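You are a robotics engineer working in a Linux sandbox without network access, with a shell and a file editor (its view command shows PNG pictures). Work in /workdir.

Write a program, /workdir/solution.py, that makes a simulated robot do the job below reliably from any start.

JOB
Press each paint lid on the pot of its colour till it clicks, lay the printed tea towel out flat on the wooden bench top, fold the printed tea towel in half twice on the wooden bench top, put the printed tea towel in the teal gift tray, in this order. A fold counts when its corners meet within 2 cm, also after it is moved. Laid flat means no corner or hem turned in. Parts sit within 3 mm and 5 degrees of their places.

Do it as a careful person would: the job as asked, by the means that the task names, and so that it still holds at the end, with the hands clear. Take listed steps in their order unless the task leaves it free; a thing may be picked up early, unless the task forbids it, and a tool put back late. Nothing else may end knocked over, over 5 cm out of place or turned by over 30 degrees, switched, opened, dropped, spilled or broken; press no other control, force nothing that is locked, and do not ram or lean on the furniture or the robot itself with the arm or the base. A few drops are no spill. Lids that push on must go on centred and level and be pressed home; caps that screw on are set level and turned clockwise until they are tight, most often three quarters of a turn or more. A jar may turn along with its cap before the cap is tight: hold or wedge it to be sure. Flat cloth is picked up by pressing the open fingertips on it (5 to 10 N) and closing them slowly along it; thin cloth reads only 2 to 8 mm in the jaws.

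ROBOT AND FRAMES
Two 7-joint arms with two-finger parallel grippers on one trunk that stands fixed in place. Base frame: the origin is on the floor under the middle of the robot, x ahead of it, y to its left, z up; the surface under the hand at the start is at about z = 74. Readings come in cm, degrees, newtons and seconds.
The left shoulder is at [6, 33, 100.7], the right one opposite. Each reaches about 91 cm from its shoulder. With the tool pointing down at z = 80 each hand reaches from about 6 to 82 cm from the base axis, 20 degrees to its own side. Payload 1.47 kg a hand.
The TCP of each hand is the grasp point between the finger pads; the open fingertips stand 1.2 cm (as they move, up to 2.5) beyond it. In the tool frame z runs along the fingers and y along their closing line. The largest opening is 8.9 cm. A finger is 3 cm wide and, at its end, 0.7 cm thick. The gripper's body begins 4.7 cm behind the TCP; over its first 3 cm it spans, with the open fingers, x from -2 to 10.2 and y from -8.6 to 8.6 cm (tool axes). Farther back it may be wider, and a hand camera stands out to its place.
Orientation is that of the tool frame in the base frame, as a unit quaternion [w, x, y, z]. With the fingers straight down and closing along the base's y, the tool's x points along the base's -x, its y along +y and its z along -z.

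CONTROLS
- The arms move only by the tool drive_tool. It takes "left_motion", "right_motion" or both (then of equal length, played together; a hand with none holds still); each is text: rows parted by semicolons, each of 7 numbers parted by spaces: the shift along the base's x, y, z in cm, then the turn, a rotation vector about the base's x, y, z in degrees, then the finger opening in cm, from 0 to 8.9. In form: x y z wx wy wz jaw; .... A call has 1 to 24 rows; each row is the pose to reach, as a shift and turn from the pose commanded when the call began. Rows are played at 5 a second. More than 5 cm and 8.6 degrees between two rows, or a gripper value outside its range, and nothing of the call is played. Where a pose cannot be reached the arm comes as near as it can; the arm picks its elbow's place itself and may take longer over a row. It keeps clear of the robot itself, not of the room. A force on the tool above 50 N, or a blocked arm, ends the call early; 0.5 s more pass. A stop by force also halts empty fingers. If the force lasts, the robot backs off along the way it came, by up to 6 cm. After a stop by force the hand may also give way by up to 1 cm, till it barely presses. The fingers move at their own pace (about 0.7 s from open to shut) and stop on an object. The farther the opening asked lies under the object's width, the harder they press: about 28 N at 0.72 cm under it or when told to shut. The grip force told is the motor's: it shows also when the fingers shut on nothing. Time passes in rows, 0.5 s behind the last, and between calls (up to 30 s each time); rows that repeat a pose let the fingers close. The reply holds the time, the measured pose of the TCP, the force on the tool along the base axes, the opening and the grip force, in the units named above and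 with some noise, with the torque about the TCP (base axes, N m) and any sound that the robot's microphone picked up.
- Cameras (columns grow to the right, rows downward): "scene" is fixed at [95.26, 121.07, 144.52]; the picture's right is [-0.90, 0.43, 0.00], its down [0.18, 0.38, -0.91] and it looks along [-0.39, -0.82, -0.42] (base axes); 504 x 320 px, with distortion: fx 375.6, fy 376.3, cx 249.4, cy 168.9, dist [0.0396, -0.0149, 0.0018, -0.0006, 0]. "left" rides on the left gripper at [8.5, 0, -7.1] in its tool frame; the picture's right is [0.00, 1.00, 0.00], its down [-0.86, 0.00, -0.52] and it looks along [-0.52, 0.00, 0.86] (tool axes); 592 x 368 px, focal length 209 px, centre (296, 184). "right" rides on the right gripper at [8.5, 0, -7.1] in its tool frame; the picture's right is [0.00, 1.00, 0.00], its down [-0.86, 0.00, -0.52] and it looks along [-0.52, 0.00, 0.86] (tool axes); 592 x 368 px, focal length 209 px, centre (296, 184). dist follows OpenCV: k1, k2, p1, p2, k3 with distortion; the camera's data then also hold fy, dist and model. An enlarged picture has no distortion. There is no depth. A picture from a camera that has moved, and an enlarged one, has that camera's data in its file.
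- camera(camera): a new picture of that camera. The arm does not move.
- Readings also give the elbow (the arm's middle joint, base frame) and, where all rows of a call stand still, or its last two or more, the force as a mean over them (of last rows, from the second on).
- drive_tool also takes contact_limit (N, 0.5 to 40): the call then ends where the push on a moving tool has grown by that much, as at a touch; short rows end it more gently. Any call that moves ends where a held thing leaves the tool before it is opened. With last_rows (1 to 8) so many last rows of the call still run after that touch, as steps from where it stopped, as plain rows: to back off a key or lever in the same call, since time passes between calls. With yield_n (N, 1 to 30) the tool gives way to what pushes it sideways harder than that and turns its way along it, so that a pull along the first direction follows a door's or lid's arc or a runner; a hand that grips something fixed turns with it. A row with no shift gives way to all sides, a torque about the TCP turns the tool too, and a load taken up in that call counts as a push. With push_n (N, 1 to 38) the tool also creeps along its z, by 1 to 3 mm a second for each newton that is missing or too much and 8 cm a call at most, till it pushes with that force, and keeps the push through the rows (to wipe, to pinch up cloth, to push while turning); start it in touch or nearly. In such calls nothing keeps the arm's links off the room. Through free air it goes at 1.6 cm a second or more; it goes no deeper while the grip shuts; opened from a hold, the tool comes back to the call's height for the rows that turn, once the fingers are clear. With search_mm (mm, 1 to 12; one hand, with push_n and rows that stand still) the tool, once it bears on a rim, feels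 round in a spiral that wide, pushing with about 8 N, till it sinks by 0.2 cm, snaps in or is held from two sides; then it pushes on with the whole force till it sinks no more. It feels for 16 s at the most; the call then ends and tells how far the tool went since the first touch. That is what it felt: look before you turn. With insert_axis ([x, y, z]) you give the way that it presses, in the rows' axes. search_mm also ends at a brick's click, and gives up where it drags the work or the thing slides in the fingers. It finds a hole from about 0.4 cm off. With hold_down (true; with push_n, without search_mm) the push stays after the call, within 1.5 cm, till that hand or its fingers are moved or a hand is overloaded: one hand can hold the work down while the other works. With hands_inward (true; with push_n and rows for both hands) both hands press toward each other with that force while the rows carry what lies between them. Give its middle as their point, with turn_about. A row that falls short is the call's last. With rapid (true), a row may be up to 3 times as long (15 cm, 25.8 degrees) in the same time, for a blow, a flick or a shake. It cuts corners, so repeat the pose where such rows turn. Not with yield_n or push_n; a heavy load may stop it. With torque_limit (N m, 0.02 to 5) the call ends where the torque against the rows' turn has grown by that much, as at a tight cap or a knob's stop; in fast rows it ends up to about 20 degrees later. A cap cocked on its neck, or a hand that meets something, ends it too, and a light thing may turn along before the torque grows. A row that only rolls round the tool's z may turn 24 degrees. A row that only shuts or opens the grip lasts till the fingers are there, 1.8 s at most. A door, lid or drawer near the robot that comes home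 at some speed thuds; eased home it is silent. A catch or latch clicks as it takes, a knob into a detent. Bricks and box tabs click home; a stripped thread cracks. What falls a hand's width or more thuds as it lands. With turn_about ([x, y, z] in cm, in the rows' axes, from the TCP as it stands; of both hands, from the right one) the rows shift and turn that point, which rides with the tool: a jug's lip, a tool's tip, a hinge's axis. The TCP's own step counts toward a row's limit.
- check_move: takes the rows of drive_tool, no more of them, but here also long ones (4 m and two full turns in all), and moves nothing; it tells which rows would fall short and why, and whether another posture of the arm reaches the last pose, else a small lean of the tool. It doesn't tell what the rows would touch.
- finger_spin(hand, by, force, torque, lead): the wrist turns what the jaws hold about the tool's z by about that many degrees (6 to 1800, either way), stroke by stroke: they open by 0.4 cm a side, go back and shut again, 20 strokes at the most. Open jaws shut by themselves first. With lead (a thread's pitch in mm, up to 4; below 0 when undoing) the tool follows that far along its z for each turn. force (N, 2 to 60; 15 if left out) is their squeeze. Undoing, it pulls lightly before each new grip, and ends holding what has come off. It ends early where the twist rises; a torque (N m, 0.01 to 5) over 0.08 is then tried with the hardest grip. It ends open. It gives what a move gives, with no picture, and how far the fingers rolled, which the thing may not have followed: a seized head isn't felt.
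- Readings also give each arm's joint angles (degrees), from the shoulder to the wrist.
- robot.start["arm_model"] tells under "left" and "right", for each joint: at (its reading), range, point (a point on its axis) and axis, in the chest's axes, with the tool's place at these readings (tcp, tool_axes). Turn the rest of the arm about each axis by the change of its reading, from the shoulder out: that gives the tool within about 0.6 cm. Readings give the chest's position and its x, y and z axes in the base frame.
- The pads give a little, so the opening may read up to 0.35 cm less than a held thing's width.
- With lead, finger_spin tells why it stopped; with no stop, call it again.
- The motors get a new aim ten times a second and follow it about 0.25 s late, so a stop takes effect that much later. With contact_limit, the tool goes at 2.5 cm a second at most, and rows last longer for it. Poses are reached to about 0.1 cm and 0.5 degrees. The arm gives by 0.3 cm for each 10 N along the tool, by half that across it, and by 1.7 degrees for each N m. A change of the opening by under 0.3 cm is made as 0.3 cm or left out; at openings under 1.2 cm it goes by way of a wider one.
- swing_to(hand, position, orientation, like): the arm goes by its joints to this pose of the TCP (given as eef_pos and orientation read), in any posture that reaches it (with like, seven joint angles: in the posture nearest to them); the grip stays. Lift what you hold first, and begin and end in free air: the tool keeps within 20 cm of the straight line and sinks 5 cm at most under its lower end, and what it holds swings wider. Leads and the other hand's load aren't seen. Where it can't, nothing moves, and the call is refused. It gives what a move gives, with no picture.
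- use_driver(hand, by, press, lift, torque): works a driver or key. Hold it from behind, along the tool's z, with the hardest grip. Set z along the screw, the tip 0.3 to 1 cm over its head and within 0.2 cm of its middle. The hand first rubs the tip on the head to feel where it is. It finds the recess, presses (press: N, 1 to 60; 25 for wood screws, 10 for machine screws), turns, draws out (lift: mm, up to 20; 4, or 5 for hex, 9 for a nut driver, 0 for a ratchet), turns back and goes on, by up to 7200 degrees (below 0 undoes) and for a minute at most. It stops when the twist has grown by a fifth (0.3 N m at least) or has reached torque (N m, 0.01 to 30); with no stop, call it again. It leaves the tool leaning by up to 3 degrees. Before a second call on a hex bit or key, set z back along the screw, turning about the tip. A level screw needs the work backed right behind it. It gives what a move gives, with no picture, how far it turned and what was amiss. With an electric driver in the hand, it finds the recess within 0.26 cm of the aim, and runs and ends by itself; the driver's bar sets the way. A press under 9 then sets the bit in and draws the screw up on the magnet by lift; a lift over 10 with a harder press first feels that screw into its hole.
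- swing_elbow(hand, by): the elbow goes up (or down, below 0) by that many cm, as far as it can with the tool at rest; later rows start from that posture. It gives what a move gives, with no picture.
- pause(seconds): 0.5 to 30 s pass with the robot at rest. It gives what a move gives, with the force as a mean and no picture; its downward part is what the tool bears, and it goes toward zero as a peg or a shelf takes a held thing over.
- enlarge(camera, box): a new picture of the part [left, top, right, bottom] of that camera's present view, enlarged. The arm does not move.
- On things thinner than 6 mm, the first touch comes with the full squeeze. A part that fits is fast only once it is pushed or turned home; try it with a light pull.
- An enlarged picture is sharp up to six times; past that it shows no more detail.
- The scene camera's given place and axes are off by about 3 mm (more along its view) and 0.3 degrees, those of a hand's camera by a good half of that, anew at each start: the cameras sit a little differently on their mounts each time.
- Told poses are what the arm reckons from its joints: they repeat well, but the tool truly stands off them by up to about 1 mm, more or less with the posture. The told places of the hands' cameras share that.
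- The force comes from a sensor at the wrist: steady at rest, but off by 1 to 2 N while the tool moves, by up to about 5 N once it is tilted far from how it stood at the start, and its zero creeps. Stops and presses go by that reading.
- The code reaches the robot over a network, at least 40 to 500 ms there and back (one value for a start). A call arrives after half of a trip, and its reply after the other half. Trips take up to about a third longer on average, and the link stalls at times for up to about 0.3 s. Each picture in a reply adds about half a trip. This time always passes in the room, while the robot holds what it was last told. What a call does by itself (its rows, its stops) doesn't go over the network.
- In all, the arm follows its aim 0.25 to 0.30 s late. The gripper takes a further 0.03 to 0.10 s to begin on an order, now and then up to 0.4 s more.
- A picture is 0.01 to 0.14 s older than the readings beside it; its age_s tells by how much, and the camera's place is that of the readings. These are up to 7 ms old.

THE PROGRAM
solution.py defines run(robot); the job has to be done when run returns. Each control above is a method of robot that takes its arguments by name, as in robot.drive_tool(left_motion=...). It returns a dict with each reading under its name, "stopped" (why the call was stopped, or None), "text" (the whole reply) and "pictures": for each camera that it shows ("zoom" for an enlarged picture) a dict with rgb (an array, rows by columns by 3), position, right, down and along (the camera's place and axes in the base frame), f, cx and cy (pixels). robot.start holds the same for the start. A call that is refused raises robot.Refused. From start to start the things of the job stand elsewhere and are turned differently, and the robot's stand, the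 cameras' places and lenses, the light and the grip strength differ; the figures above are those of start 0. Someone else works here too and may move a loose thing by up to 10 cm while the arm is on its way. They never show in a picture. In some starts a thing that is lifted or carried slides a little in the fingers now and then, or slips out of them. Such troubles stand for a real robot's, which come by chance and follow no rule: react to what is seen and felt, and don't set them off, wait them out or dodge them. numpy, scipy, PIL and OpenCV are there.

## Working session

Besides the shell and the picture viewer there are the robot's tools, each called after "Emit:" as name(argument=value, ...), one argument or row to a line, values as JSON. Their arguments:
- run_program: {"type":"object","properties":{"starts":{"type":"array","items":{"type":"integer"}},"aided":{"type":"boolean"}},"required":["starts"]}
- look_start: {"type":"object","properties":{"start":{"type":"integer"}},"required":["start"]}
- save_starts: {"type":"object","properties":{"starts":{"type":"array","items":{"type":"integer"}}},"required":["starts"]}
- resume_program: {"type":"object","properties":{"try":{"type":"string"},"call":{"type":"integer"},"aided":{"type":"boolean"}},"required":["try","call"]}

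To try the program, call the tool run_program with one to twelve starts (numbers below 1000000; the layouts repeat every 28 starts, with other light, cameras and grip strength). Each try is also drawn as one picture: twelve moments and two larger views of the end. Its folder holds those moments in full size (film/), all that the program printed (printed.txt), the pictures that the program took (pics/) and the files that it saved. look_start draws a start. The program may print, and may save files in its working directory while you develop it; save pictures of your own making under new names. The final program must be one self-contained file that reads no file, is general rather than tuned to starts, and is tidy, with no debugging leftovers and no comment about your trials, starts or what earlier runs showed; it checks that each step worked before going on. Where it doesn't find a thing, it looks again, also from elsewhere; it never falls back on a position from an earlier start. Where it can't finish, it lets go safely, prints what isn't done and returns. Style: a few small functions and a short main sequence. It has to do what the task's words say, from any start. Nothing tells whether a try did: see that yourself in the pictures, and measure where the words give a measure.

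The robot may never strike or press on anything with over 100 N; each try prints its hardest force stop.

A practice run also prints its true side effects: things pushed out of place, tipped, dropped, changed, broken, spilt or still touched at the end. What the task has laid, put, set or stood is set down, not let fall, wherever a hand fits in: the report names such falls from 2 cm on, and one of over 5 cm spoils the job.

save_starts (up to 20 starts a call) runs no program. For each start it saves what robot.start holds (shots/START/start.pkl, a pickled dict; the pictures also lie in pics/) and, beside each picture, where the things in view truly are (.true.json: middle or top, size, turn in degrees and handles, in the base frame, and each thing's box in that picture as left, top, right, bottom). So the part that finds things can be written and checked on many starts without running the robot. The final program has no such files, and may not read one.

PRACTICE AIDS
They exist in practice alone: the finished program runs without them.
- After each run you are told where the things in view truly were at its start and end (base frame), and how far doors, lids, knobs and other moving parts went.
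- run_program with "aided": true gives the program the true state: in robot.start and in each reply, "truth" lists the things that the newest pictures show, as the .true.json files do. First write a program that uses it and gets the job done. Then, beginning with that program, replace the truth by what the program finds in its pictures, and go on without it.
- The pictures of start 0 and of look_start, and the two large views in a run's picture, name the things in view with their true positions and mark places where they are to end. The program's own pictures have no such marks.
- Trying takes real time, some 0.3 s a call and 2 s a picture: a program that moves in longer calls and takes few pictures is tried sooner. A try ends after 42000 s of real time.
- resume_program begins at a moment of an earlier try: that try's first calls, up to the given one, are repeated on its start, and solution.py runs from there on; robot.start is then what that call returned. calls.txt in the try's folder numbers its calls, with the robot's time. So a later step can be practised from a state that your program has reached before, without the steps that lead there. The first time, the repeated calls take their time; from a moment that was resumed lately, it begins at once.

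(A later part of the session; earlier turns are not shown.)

```bash
cd /workdir; python tools/f3.py 040 - LOOSE,SWEPT,END,"CORNERS 0" | cut -c1-190 | head -150; grep -h "stopped\|SETBACK" runs/040_start*/log.txt | cut -c1-220 | head -50
```

```text
== 449 [] 3109 s
    flat1 z( 0.1  1.8  0.1  0.1) F1 R(48.7  0.1) L(49.5 -1.0) z( 0.1  1.8  0.1  0.1)
    flat2 z( 0.2  0.6  0.6  1.6) F1 R(47.1 -3.6) L(47.8  2.9) z( 0.2  0.6  0.6  1.6)
    T0.28/0.2 F1 R( 2.5  0.1) L( 0.5  0.5) z( 0.4  1.5  1.3  1.5)
    F1 R( 2.5  0.1) L( 0.5  0.5) z( 0.4  1.5  1.3  1.5)
    SETBACK stopped in row 1 (right hand): the held thing left the tool; the commanded pose is now the measured one ['fold_along', 'iron', 'carry']
    CHECK attempt 1 right False
    flat5 z( 0.5  0.1  0.5  1.6) F1 R(49.0  0.9) L(47.8 -0.8) z( 0.5  0.1  0.5  1.6)
    T0.24/0.24 F1 R( 2.6  0.3) L(-0.3  1.8) z( 0.1  1.6  1.9  0.6)
    F1 R( 2.6  0.3) L(-0.3  1.8) z( 0.1  1.6  1.9  0.6)
    F1 R( 1.7  0.3) L(-0.3  1.8) z( 0.1  1.8  2.0  0.6)
    F0.16/0.24 F1 R( 1.8  0.2) L(-0.5  1.3) z( 0.1  1.8  1.2  1.0)
    LOOSE  ( 0.7 -1.2  0.1) ( 0.6 -0.0  1.3) ( 0.1  0.3  1.3) (-1.5  1.0  1.3) xy 3.1 3d 3.3 T0.24/0.48
    SWEPT  ( 0.5 -1.2  0.1) ( 0.5  0.4  0.7) ( 0.5  0.2  0.8) (-1.4  0.8  0.6) xy 2.8 3d 2.8
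    ENDS   ( 0.5 -1.2  0.1) ( 0.5  0.4  0.7) ( 0.5  0.2  0.8) (-1.4  0.8  0.6) xy 2.8 3d 2.8
    LOOSE  (-0.3 -0.5  0.1) ( 0.0  0.2  0.9) ( 0.8 -0.0  1.0) (-0.6  0.4  1.1) xy 1.5 3d 1.5 T0.48/0.36
    END    (-0.3 -0.5  0.1) ( 0.0  0.2  0.9) ( 0.8 -0.0  1.0) (-0.6  0.4  1.1) xy 1.5 3d 1.5
    SWEPT  (-0.6 -1.0  0.1) (-0.2 -0.0  0.6) ( 0.8 -0.0  0.7) ( 0.0  1.1  0.1) xy 2.2 3d 2.2
    SETBACK stopped in row 4 (left hand): the force on the tool passed its limit at 74 N (the readings are from after the stop); the commanded pose is now
    CHECK attempt 2 bad True
== 452 [] 3198 s
    flat2 z( 1.6  1.3  0.5  1.6) F1 R(47.8  0.8) L(47.6 -1.1) z( 1.6  1.3  0.5  1.6)
    T0.23/0.2 F1 R( 7.8 -0.1) L( 1.1  1.9) z( 1.5  1.1  3.1  1.3)
    F1 R( 7.8 -0.1) L( 1.1  1.9) z( 1.5  1.1  3.1  1.3)
    SETBACK stopped in row 1 (right hand): the held thing left the tool; the commanded pose is now the measured one ['fold_along', 'iron', 'carry']
    CHECK attempt 1 bad True
    flat3 z( 1.5  0.1  0.1  2.0) F1 R(48.1  0.4) L(48.0 -2.4) z( 1.5  0.1  0.1  2.0)
    T0.23/0.29 F1 R( 2.4 -1.3) L( 0.1  1.8) z( 1.2  1.5  2.0  1.3)
    F1 R( 2.4 -1.3) L( 0.1  1.8) z( 1.2  1.5  2.0  1.3)
    F1 R( 2.2 -1.6) L(-0.2  1.8) z( 1.2  1.5  2.0  1.3)
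    LOOSE  ( 0.9 -1.1  0.6) (-1.6  0.6  0.7) ( 1.2 -0.3  0.4) (-0.4  0.9  1.8) xy 3.0 3d 3.0 T0.29/0.65
    SETBACK stopped in row 1 (left hand): the held thing left the tool; the commanded pose is now the measured one ['finish', 'smooth', 'iron', 'carry']
    CHECK attempt 2 always False
    flat3 z( 1.6  1.0  0.1  1.7) F1 R(47.3  1.0) L(48.1 -1.6) z( 1.6  1.0  0.1  1.7)
    T0.23/0.23 F1 R( 1.0  0.2) L( 1.6  0.2) z( 1.3  0.6  1.4  1.6)
    F1 R( 1.0  0.2) L( 1.6  0.2) z( 1.3  0.6  1.4  1.6)
    SETBACK stopped in row 1 (right hand): the held thing left the tool; the commanded pose is now the measured one ['fold_along', 'iron', 'carry']
    CHECK attempt 3 right True
== 455 [] 3149 s
    flat2 z( 1.1  0.1  0.6  1.6) F1 R(48.4 -0.3) L(47.8  1.3) z( 1.1  0.1  0.6  1.6)
    T0.23/0.27 F1 R( 1.5 -0.2) L(-0.6  1.3) z( 0.1  1.2  1.0  1.0)
    F1 R( 1.5 -0.2) L(-0.6  1.3) z( 0.1  1.2  1.0  1.0)
    F1 R( 1.5 -0.2) L(-0.6  1.3) z( 0.1  1.2  1.0  1.0)
    LOOSE  ( 0.8  0.3  0.1) (-0.7  0.9  1.1) (-0.1 -2.2  2.9) (-0.1  0.9  1.8) xy 3.2 3d 3.9 T0.23/0.31
    SWEPT  ( 1.0  0.3  0.1) (-0.6  0.9  1.2) (-0.0 -2.5  3.1) (-0.3  1.2  1.7) xy 3.7 3d 4.2
    SWEPT  (-0.8  1.3  0.1) (-1.8  1.9  0.5) ( 0.7 -2.3  0.2) ( 1.9 -1.0  0.1) xy 4.8 3d 4.8
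    ENDS   (-0.8  1.3  0.1) (-1.8  1.9  0.5) ( 0.7 -2.3  0.2) ( 1.9 -1.0  0.1) xy 4.8 3d 4.8
    LOOSE  (-1.6  0.5  0.1) (-2.2  0.0  0.9) ( 1.2  0.1  0.4) ( 2.4 -0.7  0.7) xy 4.7 3d 4.7 T0.39/0.35
    END    (-1.6  0.5  0.1) (-2.2  0.0  0.9) ( 1.3  0.1  0.5) ( 2.3 -0.7  0.7) xy 4.6 3d 4.6
    SWEPT  (-1.5  0.1  0.1) (-1.8 -0.0  0.3) ( 1.7  0.2  0.5) ( 1.7 -0.2  0.6) xy 3.4 3d 3.4
    END    (-1.5  0.1  0.1) (-1.8 -0.0  0.3) ( 1.7  0.2  0.5) ( 1.7 -0.2  0.6) xy 3.4 3d 3.4
    CHECK attempt 1 always False
    flat3 z( 1.3  0.2  0.1  0.2) F1 R(47.2 -7.4) L(49.1  4.8) z( 1.3  0.2  0.1  0.2)
    T0.23/0.23 F1 R( 0.2 -2.7) L( 1.8  0.2) z( 0.9  1.7  2.1  0.1)
    F1 R( 0.2 -2.7) L( 1.8  0.2) z( 0.9  1.7  2.1  0.1)
    SETBACK stopped in row 1 (right hand): the held thing left the tool; the commanded pose is now the measured one ['fold_along', 'iron', 'carry']
    CHECK attempt 2 right True
== 461 [] 3156 s
    flat1 z( 0.5  0.7  0.1  0.3) F1 R(48.8 -2.5) L(48.3  0.7) z( 0.5  0.7  0.1  0.3)
    flat2 z( 0.7  0.8  0.6  1.4) F1 R(48.7  1.3) L(48.5 -0.9) z( 0.7  0.8  0.6  1.4)
    T0.25/0.25 F1 R( 0.8  0.5) L( 0.3  0.5) z( 0.1  0.4  0.9  0.8)
    F1 R( 0.8  0.5) L( 0.3  0.5) z( 0.1  0.4  0.9  0.8)
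    SETBACK stopped in row 1 (left hand): the held thing left the tool; the commanded pose is now the measured one ['fold_along', 'iron', 'carry']
    CHECK attempt 1 right True
    flat2 z( 0.3  0.1  0.2  0.9) F1 R(49.0 -1.8) L(49.1  0.6) z( 0.3  0.1  0.2  0.9)
    SETBACK a hand fell short ['spread', 'take_edge', 'close_on', 'stroke', 'carry']
    flat3 z( 0.3  0.1  0.2  0.9) F1 R(49.0 -1.8) L(49.1  0.6) z( 0.3  0.1  0.2  0.9)
    T0.25/1.0 F1 R( 0.1 -0.8) L( 1.7  0.3) z( 0.2  1.4  2.4  0.7)
    F1 R( 0.1 -0.8) L( 1.7  0.3) z( 0.2  1.4  2.4  0.7)
    SETBACK stopped in row 1 (right hand): the held thing left the tool; the commanded pose is now the measured one ['fold_along', 'iron', 'carry']
    CHECK attempt 2 bad False
    flat2 z( 0.1  0.1  0.1  0.1) F1 R(49.3 -1.8) L(48.9  1.1) z( 0.1  0.1  0.1  0.1)
    T0.28/0.25 F1 R( 1.1 -1.1) L( 1.7  0.1) z( 0.2  2.0  1.7  0.1)
    F1 R( 1.1 -1.1) L( 1.7  0.1) z( 0.2  2.0  1.7  0.1)
    F1 R( 1.1 -1.1) L( 1.7  0.1) z( 0.2  2.0  1.7  0.1)
    LOOSE  ( 0.5 -0.8  0.2) ( 0.9  0.3  1.2) ( 0.0  0.3  0.8) (-1.5  0.1  1.7) xy 2.4 3d 2.6 T0.28/0.4
    SWEPT  (-0.1 -0.7  0.1) ( 0.5  0.4  0.5) (-0.3  0.7  0.3) (-0.1 -0.3  1.1) xy 1.4 3d 1.4
    ENDS   (-0.1 -0.7  0.1) ( 0.5  0.4  0.5) (-0.3  0.7  0.3) (-0.1 -0.3  1.1) xy 1.4 3d 1.4
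    LOOSE  (-0.1 -0.7  0.1) ( 0.6  0.6  0.5) (-0.8  1.0  0.1) ( 0.4 -0.9  0.8) xy 2.2 3d 2.3 T0.35/0.47
    END    (-0.1 -0.7  0.1) ( 0.6  0.6  0.5) (-0.8  1.0  0.1) ( 0.4 -0.9  0.8) xy 2.2 3d 2.3
    SWEPT  ( 0.1 -0.7  0.1) ( 0.7  0.6  0.5) (-0.4  0.9  0.2) (-0.4 -0.7  1.0) xy 1.7 3d 1.8
    END    ( 0.1 -0.7  0.1) ( 0.7  0.6  0.5) (-0.4  0.9  0.2) (-0.4 -0.7  1.0) xy 1.7 3d 1.8
    CHECK attempt 3 always True
== 468 [] 3093 s
    flat1 z( 0.4  0.3  0.1  0.1) F1 R(49.6  0.6) L(48.8 -1.3) z( 0.4  0.3  0.1  0.1)
    flat2 z( 1.4  0.2  1.2  1.6) F1 R(48.9  0.5) L(48.0 -0.8) z( 1.4  0.2  1.2  1.6)
    T0.22/0.25 F1 R( 0.2 -0.0) L(-1.8  1.1) z( 0.1  1.5  0.3  0.5)
    F1 R( 0.2 -0.0) L(-1.8  1.1) z( 0.1  1.5  0.3  0.5)
    SETBACK stopped in row 1 (right hand): the held thing left the tool; the commanded pose is now the measured one ['fold_along', 'iron', 'carry']
    CHECK attempt 1 bad False
    flat4 z( 1.3  1.1  0.1  0.1) F1 R(47.2 -1.0) L(49.2  0.6) z( 1.3  1.1  0.1  0.1)
    T0.25/0.25 F1 R(-0.2 -0.8) L( 0.0  0.9) z( 1.4  1.1  1.6  0.1)
    F1 R(-0.2 -0.8) L( 0.0  0.9) z( 1.4  1.1  1.6  0.1)
    F1 R(-0.2 -0.8) L( 0.0  0.9) z( 1.4  1.1  1.6  0.1)
    LOOSE  ( 0.5 -0.4  1.1) ( 0.3  0.6  0.7) ( 1.0  0.2  0.8) (-1.7 -0.5  2.2) xy 2.8 3d 3.1 T0.32/0.36
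    SWEPT  ( 0.1  0.1  0.7) (-0.5  1.1  0.3) ( 1.1 -0.4  1.3) (-0.8 -0.8  2.9) xy 2.2 3d 3.2
    ENDS   ( 0.1  0.1  0.7) (-0.5  1.1  0.3) ( 1.1 -0.4  1.3) (-0.8 -0.8  2.9) xy 2.2 3d 3.2
    LOOSE  (-0.2 -0.5  0.7) (-1.6  0.6  0.1) ( 1.6  1.3  0.5) ( 0.1 -1.4  1.8) xy 3.3 3d 3.4 T1.04/0.4
    END    (-0.2 -0.5  0.7) (-1.6  0.6  0.1) ( 1.6  1.3  0.5) ( 0.1 -1.4  1.8) xy 3.3 3d 3.4
    SWEPT  (-0.4 -1.1  0.7) (-1.7 -0.1  0.1) ( 1.2  0.9  0.5) ( 0.9  0.4  2.6) xy 3.1 3d 3.6
    END    (-0.7 -2.9  0.2) (-1.7 -1.4  0.1) ( 2.2 -1.1  0.4) ( 0.3  5.5  0.6) xy 8.5 3d 8.5
    CHECK attempt 2 always True
== 472 [] 3174 s
    flat1 z( 0.6  0.1  0.1  0.4) F1 R(49.4  2.1) L(45.7 -3.0) z( 0.6  0.1  0.1  0.4)
    flat2 z( 0.6  0.1  1.0  1.6) F1 R(49.5  0.3) L(47.9 -1.0) z( 0.6  0.1  1.0  1.6)
    T0.19/0.27 F1 R( 1.6 -0.5) L( 0.3  0.5) z( 0.4  1.7  0.7  0.8)
    F1 R( 1.6 -0.5) L( 0.3  0.5) z( 0.4  1.7  0.7  0.8)
    F1 R( 1.6 -0.5) L( 0.3  0.5) z( 0.4  1.7  0.7  0.8)
    F1.16/0.27 F1 R( 1.7 -0.6) L(-1.8  1.0) z( 0.3  1.7  0.6  0.9)
    F0.24/1.16 F1 R( 1.5 -0.0) L(-1.3  0.6) z( 0.4  1.7  1.6  0.7)
    LOOSE  ( 1.5 -0.4  0.1) ( 0.6 -0.2  0.8) (-0.8  0.4  1.9) (-1.5  0.2  0.7) xy 3.1 3d 3.1 T0.32/0.43
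    SWEPT  (-0.7  0.3  0.1) (-1.5  0.4  0.8) ( 1.1 -0.2  0.7) ( 0.9 -0.4  0.9) xy 2.7 3d 2.7
    ENDS   (-0.7  0.3  0.1) (-1.5  0.4  0.8) ( 1.1 -0.2  0.7) ( 0.9 -0.4  0.9) xy 2.7 3d 2.7
    LOOSE  (-0.4  0.6  0.1) (-1.1 -0.0  0.3) ( 0.8  0.1  0.2) ( 0.9 -0.8  0.8) xy 2.1 3d 2.2 T0.51/0.43
    END    (-0.4  0.6  0.1) (-1.1 -0.0  0.3) ( 0.8  0.1  0.2) ( 0.9 -0.8  0.8) xy 2.1 3d 2.2
    SWEPT  (-0.9  0.5  0.1) (-1.5 -0.0  0.3) ( 0.4  0.6  0.2) ( 2.0 -1.0  0.2) xy 3.6 3d 3.6
    END    (-0.9 -0.4  0.1) (-1.5 -0.8  0.4) ( 0.3 -0.2  0.5) ( 2.1  1.2  0.2) xy 4.1 3d 4.1
    CHECK attempt 1 always True
    flat2 z( 1.2  0.1  0.5  1.6) F1 R(49.3  0.8) L(48.0 -0.7) z( 1.2  0.1  0.5  1.6)
    T0.24/0.27 F1 R( 1.7 -0.1) L( 0.4  0.6) z( 0.9  1.9  1.2  1.0)
    F1 R( 1.7 -0.1) L( 0.4  0.6) z( 0.9  1.9  1.2  1.0)
    SETBACK stopped in row 1 (left hand): the held thing left the tool; the commanded pose is now the measured one ['fold_along', 'iron', 'carry']
    CHECK attempt 2 right False
== 473 [] 3227 s
    flat2 z( 0.7  1.4  0.6  1.6) F1 R(48.4  0.5) L(48.0 -0.9) z( 0.7  1.4  0.6  1.6)
    T0.24/0.2 F1 R( 1.2 -1.0) L( 0.5  0.4) z( 0.1  0.2  1.2  1.4)
    F1 R( 1.2 -1.0) L( 0.5  0.4) z( 0.1  0.2  1.2  1.4)
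    SETBACK stopped in row 1 (left hand): the held thing left the tool; the commanded pose is now the measured one ['fold_along', 'iron', 'carry']
    CHECK attempt 1 right False
    flat3 z( 0.9  0.5  0.3  0.9) F1 R(49.1 -1.7) L(48.8  0.5) z( 0.9  0.5  0.3  0.9)
    T0.29/0.29 F1 R(-0.9 -0.9) L( 1.4  0.4) z( 0.7  2.3  1.9  0.5)
    F1 R(-0.9 -0.9) L( 1.4  0.4) z( 0.7  2.3  1.9  0.5)
    SETBACK stopped in row 1 (right hand): the held thing left the tool; the commanded pose is now the measured one ['fold_along', 'iron', 'carry']
    CHECK attempt 2 bad True
    flat2 z( 0.1  0.1  1.0  0.7) Traceback (most recent call last):
== 475 [] 3047 s
    flat3 z( 0.8  0.2  0.1  1.6) F1 R(49.6  0.2) L(48.7 -1.5) z( 0.8  0.2  0.1  1.6)
    T0.22/0.22 F1 R( 0.5 -0.7) L(-0.1  0.6) z( 0.6  2.0  1.9  0.6)
    F1 R( 0.5 -0.7) L(-0.1  0.6) z( 0.6  2.0  1.9  0.6)
    SETBACK stopped in row 1 (right hand): the held thing left the tool; the commanded pose is now the measured one ['fold_along', 'iron', 'carry']
    CHECK attempt 1 bad True
    flat4 z( 0.1  0.4  0.1  1.3) F1 R(48.8  0.4) L(48.2 -1.8) z( 0.1  0.4  0.1  1.3)
    T0.18/0.18 F1 R( 0.6 -0.7) L( 0.6 -0.4) z( 0.1  1.2  1.5  1.2)
    F1 R( 0.6 -0.7) L( 0.6 -0.4) z( 0.1  1.2  1.5  1.2)
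    F1 R( 0.6 -0.7) L( 0.6 -0.4) z( 0.1  1.2  1.5  1.2)
    LOOSE  ( 1.8 -0.2  0.1) ( 1.1  0.6  0.6) ( 0.2 -0.7  3.5) (-3.2  0.4  1.2) xy 5.0 3d 5.2 T0.33/0.22
    SETBACK stopped in row 1 (left hand): the held thing left the tool; the commanded pose is now the measured one ['finish', 'smooth', 'iron', 'carry']
    CHECK attempt 2 always False
== 477 [] 3083 s
    flat2 z( 0.6  0.2  0.1  1.1) F1 R(49.6  1.1) L(48.9 -2.2) z( 0.6  0.2  0.1  1.1)
#118 [929] t=231.8  l n=1 [54.63, 3.79, 76.5, 277.38, -0.08, -0.09] F[-0.3, 0.0, -0.2] w8.48 j7=101 | r n=1 [57.44, -27.17, 76.19, 97.22, 0.02, -0.32] F[-0.3, 0.2, 0.4] w8.52 j7=93 |  stopped in row 1 (right hand): the h
SETBACK stopped in row 1 (right hand): the held thing left the tool; the commanded pose is now the measured one ['fold_along', 'iron', 'carry']
#219 [1617] t=442.6  l n=1 [45.8, 3.83, 100.88, 270.0, -0.24, -0.08] F[-0.3, -0.6, -0.6] w0.28 j7=103 | r n=1 [45.81, -21.87, 101.0, 90.0, 0.0, -0.16] F[0.1, 0.3, 0.2] w0.08 j7=104 |  stopped in row 1 (right hand): the h
SETBACK stopped in row 1 (right hand): the held thing left the tool; the commanded pose is now the measured one ['spread', 'pull_taut', 'carry']
#461 [3090] t=857.0  r n=4 [39.79, 14.45, 87.44, 304.82, 2.2, 2.73] F[0.9, -0.1, 2.4] w0.00 j7=-54 |  stopped in row 4 (left hand): the force on the tool passed its limit at 74 N (the readings are from after the stop); t
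SETBACK stopped in row 4 (left hand): the force on the tool passed its limit at 74 N (the readings are from after the stop); the commanded pose is now the measured one ['finish', 'carry']
#115 [895] t=235.1  r n=1 [51.04, -30.58, 76.66, 93.32, 0.0, -0.16] F[0.3, -0.5, 0.0] w8.48 j7=99 |  stopped in row 1 (right hand): the held thing left the tool; the commanded pose is now the measured one 
SETBACK stopped in row 1 (right hand): the held thing left the tool; the commanded pose is now the measured one ['fold_along', 'iron', 'carry']
#313 [2271] t=641.0  l n=1 [62.21, -9.25, 76.98, 285.37, 1.73, -1.32] F[-0.6, -0.8, 0.0] w8.48 j7=149 |  stopped in row 1 (left hand): the held thing left the tool; the commanded pose is now the measured one 
SETBACK stopped in row 1 (left hand): the held thing left the tool; the commanded pose is now the measured one ['finish', 'smooth', 'iron', 'carry']
#456 [3185] t=934.3  l n=1 [51.24, -0.11, 76.68, 272.11, 0.25, -0.4] F[-0.8, -0.6, 0.4] w8.44 j7=90 | r n=1 [51.36, -31.15, 76.64, 92.27, 0.17, -0.16] F[0.2, 0.1, -0.1] w8.48 j7=88 |  stopped in row 1 (right hand): the h
SETBACK stopped in row 1 (right hand): the held thing left the tool; the commanded pose is now the measured one ['fold_along', 'iron', 'carry']
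#341 [2183] t=592.7  l n=1 [50.84, -12.55, 76.65, 273.0, -0.0, 0.16] F[-0.1, -0.5, -0.1] w8.62 j7=146 | r n=1 [51.32, -43.1, 76.62, 93.08, -0.32, -0.17] F[0.0, -0.8, 0.0] w8.42 j7=75 |  stopped in row 1 (right hand): the
SETBACK stopped in row 1 (right hand): the held thing left the tool; the commanded pose is now the measured one ['fold_along', 'iron', 'carry']
#115 [857] t=212.2  l n=1 [51.39, 14.95, 76.64, 273.65, -0.09, 0.24] F[0.4, -0.4, 0.3] w8.47 j7=131 | r n=1 [52.22, -15.76, 76.61, 93.56, 0.16, 0.01] F[0.3, 0.0, -0.4] w8.40 j7=104 |  stopped in row 1 (left hand): the he
SETBACK stopped in row 1 (left hand): the held thing left the tool; the commanded pose is now the measured one ['fold_along', 'iron', 'carry']
#195 [1483] t=385.9  l n=13 [47.92, 21.6, 92.55, 181.72, 0.44, 1.15] F[0.3, -0.4, 0.4] w0.00 j7=15 | r n=13 [47.82, -22.68, 92.39, 88.62, 0.46, -1.95] F[0.3, -0.1, -0.6] w0.28 j7=108 |  stopped in row 7 (left hand): the 
SETBACK stopped in row 7 (left hand): the held thing left the tool; the commanded pose is now the measured one ['spread', 'take_ear', 'lay_diagonal', 'carry']
SETBACK a hand fell short ['spread', 'take_edge', 'close_on', 'stroke', 'carry']
#315 [2178] t=603.1  r n=1 [52.6, -15.57, 76.66, 92.43, -0.16, -0.0] F[0.2, 0.0, -0.4] w8.40 j7=101 |  stopped in row 1 (right hand): the held thing left the tool; the commanded pose is now the measured one 
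SETBACK stopped in row 1 (right hand): the held thing left the tool; the commanded pose is now the measured one ['fold_along', 'iron', 'carry']
#123 [863] t=216.3  r n=1 [51.87, -24.73, 76.66, 93.89, 0.16, 0.01] F[0.2, -0.1, 0.4] w8.42 j7=87 |  stopped in row 1 (right hand): the held thing left the tool; the commanded pose is now the measured one 
SETBACK stopped in row 1 (right hand): the held thing left the tool; the commanded pose is now the measured one ['fold_along', 'iron', 'carry']
SETBACK the fingers did not get the corner ['spread', 'take_ear']
#340 [2103] t=555.8  l n=1 [50.42, 3.57, 76.69, 275.68, 0.07, 0.25] F[0.3, -0.1, 0.3] w8.48 j7=92 | r n=1 [52.19, -27.23, 76.64, 95.68, -0.24, -0.09] F[0.0, 0.0, 0.3] w8.48 j7=94 |  stopped in row 1 (left hand): the held
SETBACK stopped in row 1 (left hand): the held thing left the tool; the commanded pose is now the measured one ['fold_along', 'iron', 'carry']
#446 [2870] t=769.1  l n=1 [35.62, 8.09, 100.89, 180.23, -0.12, 0.34] F[0.0, 0.2, 0.1] w0.27 j7=44 | r n=1 [35.62, -25.6, 101.02, 90.0, -0.24, -0.41] F[-0.5, 0.0, -0.2] w0.00 j7=107 |  stopped in row 1 (right hand): the 
SETBACK stopped in row 1 (right hand): the held thing left the tool; the commanded pose is now the measured one ['spread', 'pull_taut', 'carry']
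#449 [2880] t=771.9  l n=15 [36.0, 8.27, 103.78, 180.23, -0.12, 0.34] F[0.0, -0.1, -0.6] w0.27 j7=43 | r n=15 [36.01, -25.41, 104.0, 90.0, -0.24, -0.41] F[0.0, -0.3, -0.2] w0.00 j7=107 |  stopped in row 1 (right hand): t
#116 [882] t=232.1  l n=1 [55.6, 14.02, 76.62, 275.91, 0.15, 0.33] F[0.0, -0.2, 0.0] w8.40 j7=89 | r n=1 [57.48, -17.1, 76.61, 95.59, 0.16, 0.01] F[0.1, -0.5, -0.8] w8.45 j7=95 |  stopped in row 1 (left hand): the held t
SETBACK stopped in row 1 (left hand): the held thing left the tool; the commanded pose is now the measured one ['fold_along', 'iron', 'carry']
SETBACK the fingers did not get the corner ['spread', 'take_ear']
#262 [1866] t=515.4  r n=1 [56.77, -17.29, 76.65, 93.0, 0.33, -0.32] F[-0.1, -0.3, 0.0] w8.47 j7=107 |  stopped in row 1 (right hand): the held thing left the tool; the commanded pose is now the measured one 
SETBACK stopped in row 1 (right hand): the held thing left the tool; the commanded pose is now the measured one ['fold_along', 'iron', 'carry']
SETBACK the fingers did not get the corner ['spread', 'take_ear']
#134 [997] t=270.0  r n=1 [57.34, -27.97, 76.74, 95.27, 0.01, -0.16] F[0.6, 0.7, -0.2] w8.47 j7=89 |  stopped in row 1 (right hand): the held thing left the tool; the commanded pose is now the measured one 
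SETBACK stopped in row 1 (right hand): the held thing left the tool; the commanded pose is now the measured one ['fold_along', 'iron', 'carry']
#328 [2297] t=639.2  l n=1 [64.67, -9.73, 77.05, 281.14, 4.19, -6.27] F[-0.4, 0.4, 0.1] w8.47 j7=139 |  stopped in row 1 (left hand): the held thing left the tool; the commanded pose is now the measured one 
SETBACK stopped in row 1 (left hand): the held thing left the tool; the commanded pose is now the measured one ['finish', 'smooth', 'iron', 'carry']
SETBACK no two opposite corners found ['spread', 'take_diagonal']
SETBACK the fingers did not get the corner ['spread', 'take_ear']
#207 [1360] t=338.0  l n=1 [64.59, -9.35, 76.58, 278.2, 2.31, -5.04] F[-0.1, 0.4, 0.2] w8.40 j7=137 |  stopped in row 1 (left hand): the held thing left the tool; the commanded pose is now the measured one 
SETBACK stopped in row 1 (left hand): the held thing left the tool; the commanded pose is now the measured one ['finish', 'smooth', 'iron', 'carry']
SETBACK no two opposite corners found ['spread', 'take_diagonal']
#438 [3070] t=767.2  l n=1 [55.15, 3.94, 76.69, 275.84, 0.0, 0.0] F[0.0, 0.0, -0.4] w8.47 j7=89 | r n=1 [57.24, -27.6, 76.7, 95.68, 0.08, 0.08] F[0.2, -0.4, 0.3] w8.36 j7=85 |  stopped in row 1 (left hand): the held thin
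SETBACK stopped in row 1 (left hand): the held thing left the tool; the commanded pose is now the measured one ['fold_along', 'iron', 'carry']
SETBACK the fingers did not get the corner ['spread', 'take_ear']
#323 [2882] t=728.6  l n=1 [52.18, 0.16, 76.68, 269.35, 0.16, -0.0] F[-0.1, 0.0, -0.1] w8.53 j7=136 | r n=1 [50.74, -30.53, 76.66, 90.16, 0.0, -0.16] F[-0.3, -0.8, -0.2] w8.53 j7=96 |  stopped in row 1 (left hand): the h
SETBACK stopped in row 1 (left hand): the held thing left the tool; the commanded pose is now the measured one ['fold_along', 'iron', 'carry']
#112 [824] t=197.7  r n=1 [52.1, -43.77, 76.75, 97.06, 0.01, -0.16] F[0.3, 0.4, -0.4] w8.48 j7=70 |  stopped in row 1 (right hand): the held thing left the tool; the commanded pose is now the measured one 
```

```bash
cd /workdir; grep -n -B14 -A6 "74 N" runs/040_start449/log.txt | cut -c1-330 | head -30; grep -h "JOINTS\|RELAX" runs/040_start4{49,52,55}/log.txt | cut -c1-150 | head -30; grep -c RELAX runs/040_start*/log.txt
```

```text
677-PINS [0.1, 0.6] [0.0, 0.59]
678-#454 [3036] t=849.2  l n=1 [46.29, 34.83, 74.88, 306.0, -0.05, -0.1] F[-0.6, -0.2, 1.0] w0.00 j7=125 | r n=1 [38.61, 18.75, 74.7, 306.25, 0.05, -0.41] F[0.0, 0.0, 0.3] w0.00 j7=-48 |   
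679-PINS [1.2, 0.48] [-0.1, 0.3]
680-#455 [3042] t=850.2  l n=1 [46.3, 34.83, 74.81, 306.0, -0.05, -0.1] F[-1.0, 0.0, 3.4] w0.00 j7=125 | r n=1 [38.62, 18.79, 74.57, 306.25, 0.05, -0.41] F[-0.3, -0.6, 3.1] w0.00 j7=-48 |   
681-PINS [3.6, 0.41] [2.7, 0.17]
682-#456 [3049] t=851.2  l n=1 [46.3, 34.83, 74.81, 306.0, -0.05, -0.1] F[-1.0, -0.1, 3.3] w0.00 j7=125 | r n=1 [38.65, 18.84, 74.53, 306.25, -0.0, -0.26] F[-0.8, -1.5, 6.9] w0.00 j7=-48 |   
683-PINS [3.5, 0.41] [6.5, 0.13]
684-#457 [3056] t=852.1  l n=1 [46.32, 34.84, 74.8, 306.0, 0.0, 0.0] F[-1.4, 0.1, 4.2] w0.00 j7=125 | r n=1 [38.67, 18.89, 74.51, 306.25, 0.15, -0.21] F[-1.3, -2.6, 9.6] w0.00 j7=-48 |   
685-PINS [4.4, 0.4] [9.2, 0.11]
686-#458 [3074] t=854.1  l n=6 [50.66, 37.69, 74.83, 306.1, -0.62, -0.46] F[-8.0, -9.0, 8.5] w0.00 j7=123 |   
687-#459 [3079] t=855.1  l n=1 [50.65, 37.86, 78.34, 306.25, -0.57, -0.36] F[-4.6, -6.8, 0.1] w0.00 j7=121 | r n=1 [38.84, 18.96, 77.96, 306.0, 0.36, 0.2] F[3.9, 6.0, 0.0] w0.00 j7=-49 |   
688-#460 [3080] PIC 120 left [166, 130, 426, 292] [[53.1, 38.6, 74.5], [55.2, 39.2, 74.5], [54.1, 40.0, 75.1], [54.1, 39.0, 75.0]] 0.24 80.7
689-Z_swept 0.0
690-SWEPT TW (53.1 38.6 0.5) (55.2 39.2 0.5) (54.1 40.0 1.1) (54.1 39.0 1.0) xy 2.2 xyz 2.2 open 0.24 top 6.7
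691:#461 [3090] t=857.0  r n=4 [39.79, 14.45, 87.44, 304.82, 2.2, 2.73] F[0.9, -0.1, 2.4] w0.00 j7=-54 |  stopped in row 4 (left hand): the force on the tool passed its limit at 74 N (the readings are from after the stop); the commanded pose is now the measured one ['stops so far: 1, the hardest at 74 N']
692:SETBACK stopped in row 4 (left hand): the force on the tool passed its limit at 74 N (the readings are from after the stop); the commanded pose is now the measured one ['finish', 'carry']
693:#462 [3093] t=858.1 swing_elbow l n=1 [49.93, 35.34, 78.5, 304.97, -2.08, -1.76] F[-0.7, -0.5, -0.1] w0.00 j7=121 | {'hand': 'left', 'by': 15}  ['left hand out of reach, approached as far as the arm can: row 1', 'stops so far: 1, the hardest at 74 N']
694:#463 [3094] t=859.7 swing_elbow r n=1 [39.48, 14.35, 87.06, 305.33, 1.57, 2.29] F[-0.1, -0.1, 0.2] w0.00 j7=-68 | {'hand': 'right', 'by': 15}  ['right hand out of reach, approached as far as the arm can: row 1', 'stops so far: 1, the hardest at 74 N']
695:#464 [3097] t=861.1  l n=1 [49.92, 35.34, 78.5, 305.08, -2.08, -1.76] F[-0.6, -0.6, 0.0] w4.00 j7=121 | r n=1 [39.48, 14.36, 87.11, 305.33, 1.62, 2.13] F[0.0, 0.1, 0.3] w4.00 j7=-67 |   ['stops so far: 1, the hardest at 74 N']
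696:#465 [3102] t=863.1  l n=6 [49.93, 45.37, 88.04, 304.97, -2.13, -1.86] F[-0.4, -0.5, -0.2] w4.00 j7=108 |   ['stops so far: 1, the hardest at 74 N']
697:#466 [3103] t=864.7  r n=4 [39.39, 4.35, 87.95, 305.18, 1.78, 2.44] F[0.1, 0.2, 0.2] w4.00 j7=-76 |   ['stops so far: 1, the hardest at 74 N']
698-CHECK attempt 2 bad True
699:#467 [3106] t=870.2  l n=24 [48.19, 31.68, 112.96, 193.67, -0.31, -0.27] F[-0.5, -0.6, -0.4] w8.88 j7=14 | r n=24 [56.68, -15.06, 109.31, 114.08, 0.28, 0.23] F[0.1, 0.0, 0.3] w8.88 j7=83 |   ['stops so far: 1, the hardest at 74 N']
700:#468 [3107] t=871.6  l n=3 [48.02, 29.99, 116.01, 179.77, -0.11, -0.11] F[-0.2, -0.2, -0.5] w8.88 j7=2 | r n=3 [58.85, -17.46, 112.01, 90.0, 0.08, -0.24] F[0.0, 0.4, 0.3] w8.88 j7=102 |   ['stops so far: 1, the hardest at 74 N']
701-JOINTS [-5.9, -6.7, 8.9, 88.0, 1.2, 98.7, 2.9] [30.5, 20.2, -20.1, 62.4, 6.7, 98.4, 102.6]
702:#469 [3108] t=872.7 swing_elbow l n=1 [47.99, 30.01, 116.05, 179.89, -0.11, -0.11] F[-0.5, -0.3, 0.0] w8.88 j7=3 | {'hand': 'left', 'by': 15}  ['left hand out of reach, approached as far as the arm can: row 1', 'stops so far: 1, the hardest at 74 N']
703:#470 [3108] t=873.8 swing_elbow r n=1 [58.84, -17.47, 112.03, 90.16, 0.08, -0.24] F[0.1, 0.2, 0.3] w8.88 j7=102 | {'hand': 'right', 'by': 15}  ['right hand out of reach, approached as far as the arm can: row 1', 'stops so far: 1, the hardest at 74 N']
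704-#471 [3109] PIC 121 left [[45.0, 33.4, 74.5], [52.6, 38.2, 74.5], [46.9, 36.4, 74.5], [46.4, 33.7, 74.5]] 0.18 81.0
705-TRAYSEEN [44.99, 28.0] [22.15, 29.52] 1.94 [44.8, 27.6, 74.4] -88.0
706-#472 [3109] PIC 122 right [[45.0, 33.4, 74.5], [52.6, 38.2, 74.5], [46.9, 36.4, 74.5], [46.4, 33.7, 74.5]] 0.18 81.0
JOINTS [21.9, -6.8, -16.0, 87.9, -1.6, 98.9, 6.0] [57.3, 33.5, -71.2, 60.7, 32.7, 104.9, 88.8]
JOINTS [-10.2, -6.6, 12.8, 87.4, 1.6, 99.1, 2.6] [6.2, 20.0, 14.5, 61.9, -5.0, 98.5, 109.2]
JOINTS [-62.6, -14.4, 55.3, 88.7, 11.7, 99.2, -6.1] [4.9, 19.4, 15.9, 63.4, -5.2, 97.8, 109.5]
JOINTS [-127.6, 9.6, 137.9, 88.3, -6.5, 98.7, 9.6] [8.2, 19.8, 11.7, 62.3, -4.0, 98.4, 108.7]
RELAX left [-127.6, 9.6, 137.9, 88.3, -6.5, 98.7, 9.6]
JOINTS [3.0, -6.6, 1.1, 87.9, -0.2, 98.8, 3.8] [10.6, 19.1, 7.9, 63.3, -2.4, 97.7, 107.4]
JOINTS [2.6, -6.6, 1.2, 88.0, 0.4, 98.6, 3.8] [15.5, 18.6, 1.3, 63.6, -0.5, 97.3, 106.7]
JOINTS [-46.9, -9.4, 44.5, 87.5, 6.7, 99.3, -1.4] [13.2, 19.7, 4.6, 62.1, -1.8, 98.3, 107.4]
JOINTS [-116.8, 11.7, 129.7, 88.3, -9.2, 99.1, 12.1] [13.1, 19.2, 4.5, 62.9, -1.5, 98.0, 107.2]
RELAX left [-116.8, 11.7, 129.7, 88.3, -9.2, 99.1, 12.1]
JOINTS [2.4, -6.8, 1.4, 88.3, 0.3, 98.4, 3.9] [15.7, 19.4, 0.7, 62.4, 0.0, 98.2, 106.8]
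JOINTS [-17.0, -7.3, 18.7, 88.1, 2.5, 98.5, 2.1] [11.7, 20.0, 6.8, 61.4, -2.5, 99.0, 107.6]
JOINTS [-83.3, 30.8, 116.9, 87.0, -28.6, 105.8, 28.6] [10.8, 18.9, 7.9, 63.6, -2.8, 97.6, 108.3]
RELAX left [-83.3, 30.8, 116.9, 87.0, -28.6, 105.8, 28.6]
JOINTS [-32.2, -8.1, 32.1, 88.0, 4.1, 98.7, 0.2] [12.8, 19.4, 5.3, 62.3, -1.9, 98.1, 107.6]
JOINTS [-5.9, -6.7, 8.9, 88.0, 1.2, 98.7, 2.9] [30.5, 20.2, -20.1, 62.4, 6.7, 98.4, 102.6]
JOINTS [8.8, -6.2, 0.4, 87.8, 0.1, 98.1, 9.3] [-33.9, 7.1, 52.3, 82.1, -5.7, 93.4, 108.0]
JOINTS [-94.1, 15.9, 117.3, 86.6, -14.2, 100.6, 21.7] [-25.9, 6.3, 43.2, 82.1, -4.4, 93.1, 107.1]
RELAX left [-94.1, 15.9, 117.3, 86.6, -14.2, 100.6, 21.7]
JOINTS [-25.4, -6.3, 31.5, 86.3, 3.4, 99.5, 6.7] [-18.8, 6.0, 35.3, 81.6, -3.4, 93.6, 106.3]
RELAX left [-96.7, -41.0, 119.4, 99.9, 40.0, 63.6, 102.7]
JOINTS [24.3, -5.9, -13.6, 87.2, -1.6, 98.6, 10.6] [-18.4, 5.5, 34.7, 82.2, -3.2, 93.1, 106.2]
JOINTS [-22.4, -6.3, 28.6, 86.5, 3.4, 99.3, 6.8] [-54.5, 25.3, 90.7, 80.8, -25.7, 98.4, 122.3]
JOINTS [-72.3, 34.1, 115.4, 85.0, -32.1, 108.3, 36.4] [-25.8, 6.5, 43.1, 81.5, -4.3, 93.6, 106.8]
RELAX left [-72.3, 34.1, 115.4, 85.0, -32.1, 108.3, 36.4]
JOINTS [-27.8, -7.6, 33.1, 88.0, 4.2, 98.0, 6.0] [-21.3, 5.6, 37.6, 82.5, -3.4, 93.0, 105.9]
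JOINTS [-13.7, -6.4, 20.8, 87.5, 2.2, 98.5, 7.4] [-3.6, 5.2, 18.7, 81.8, -1.7, 93.3, 105.1]
JOINTS [-15.1, -6.7, 21.8, 87.7, 2.8, 98.2, 6.8] [7.5, 4.9, 6.7, 81.8, -0.5, 93.5, 104.1]
JOINTS [-81.8, 24.5, 114.3, 85.6, -23.0, 103.4, 29.0] [4.2, 5.0, 10.4, 81.4, -1.0, 93.5, 104.5]
RELAX left [-81.8, 24.5, 114.3, 85.6, -23.0, 103.4, 29.0]
runs/040_start449/log.txt:3
runs/040_start452/log.txt:5
runs/040_start455/log.txt:1
runs/040_start461/log.txt:2
runs/040_start468/log.txt:4
runs/040_start472/log.txt:3
runs/040_start473/log.txt:3
runs/040_start475/log.txt:2
runs/040_start477/log.txt:1
runs/040_start480/log.txt:2
runs/040_start483/log.txt:2
runs/040_start489/log.txt:3
```

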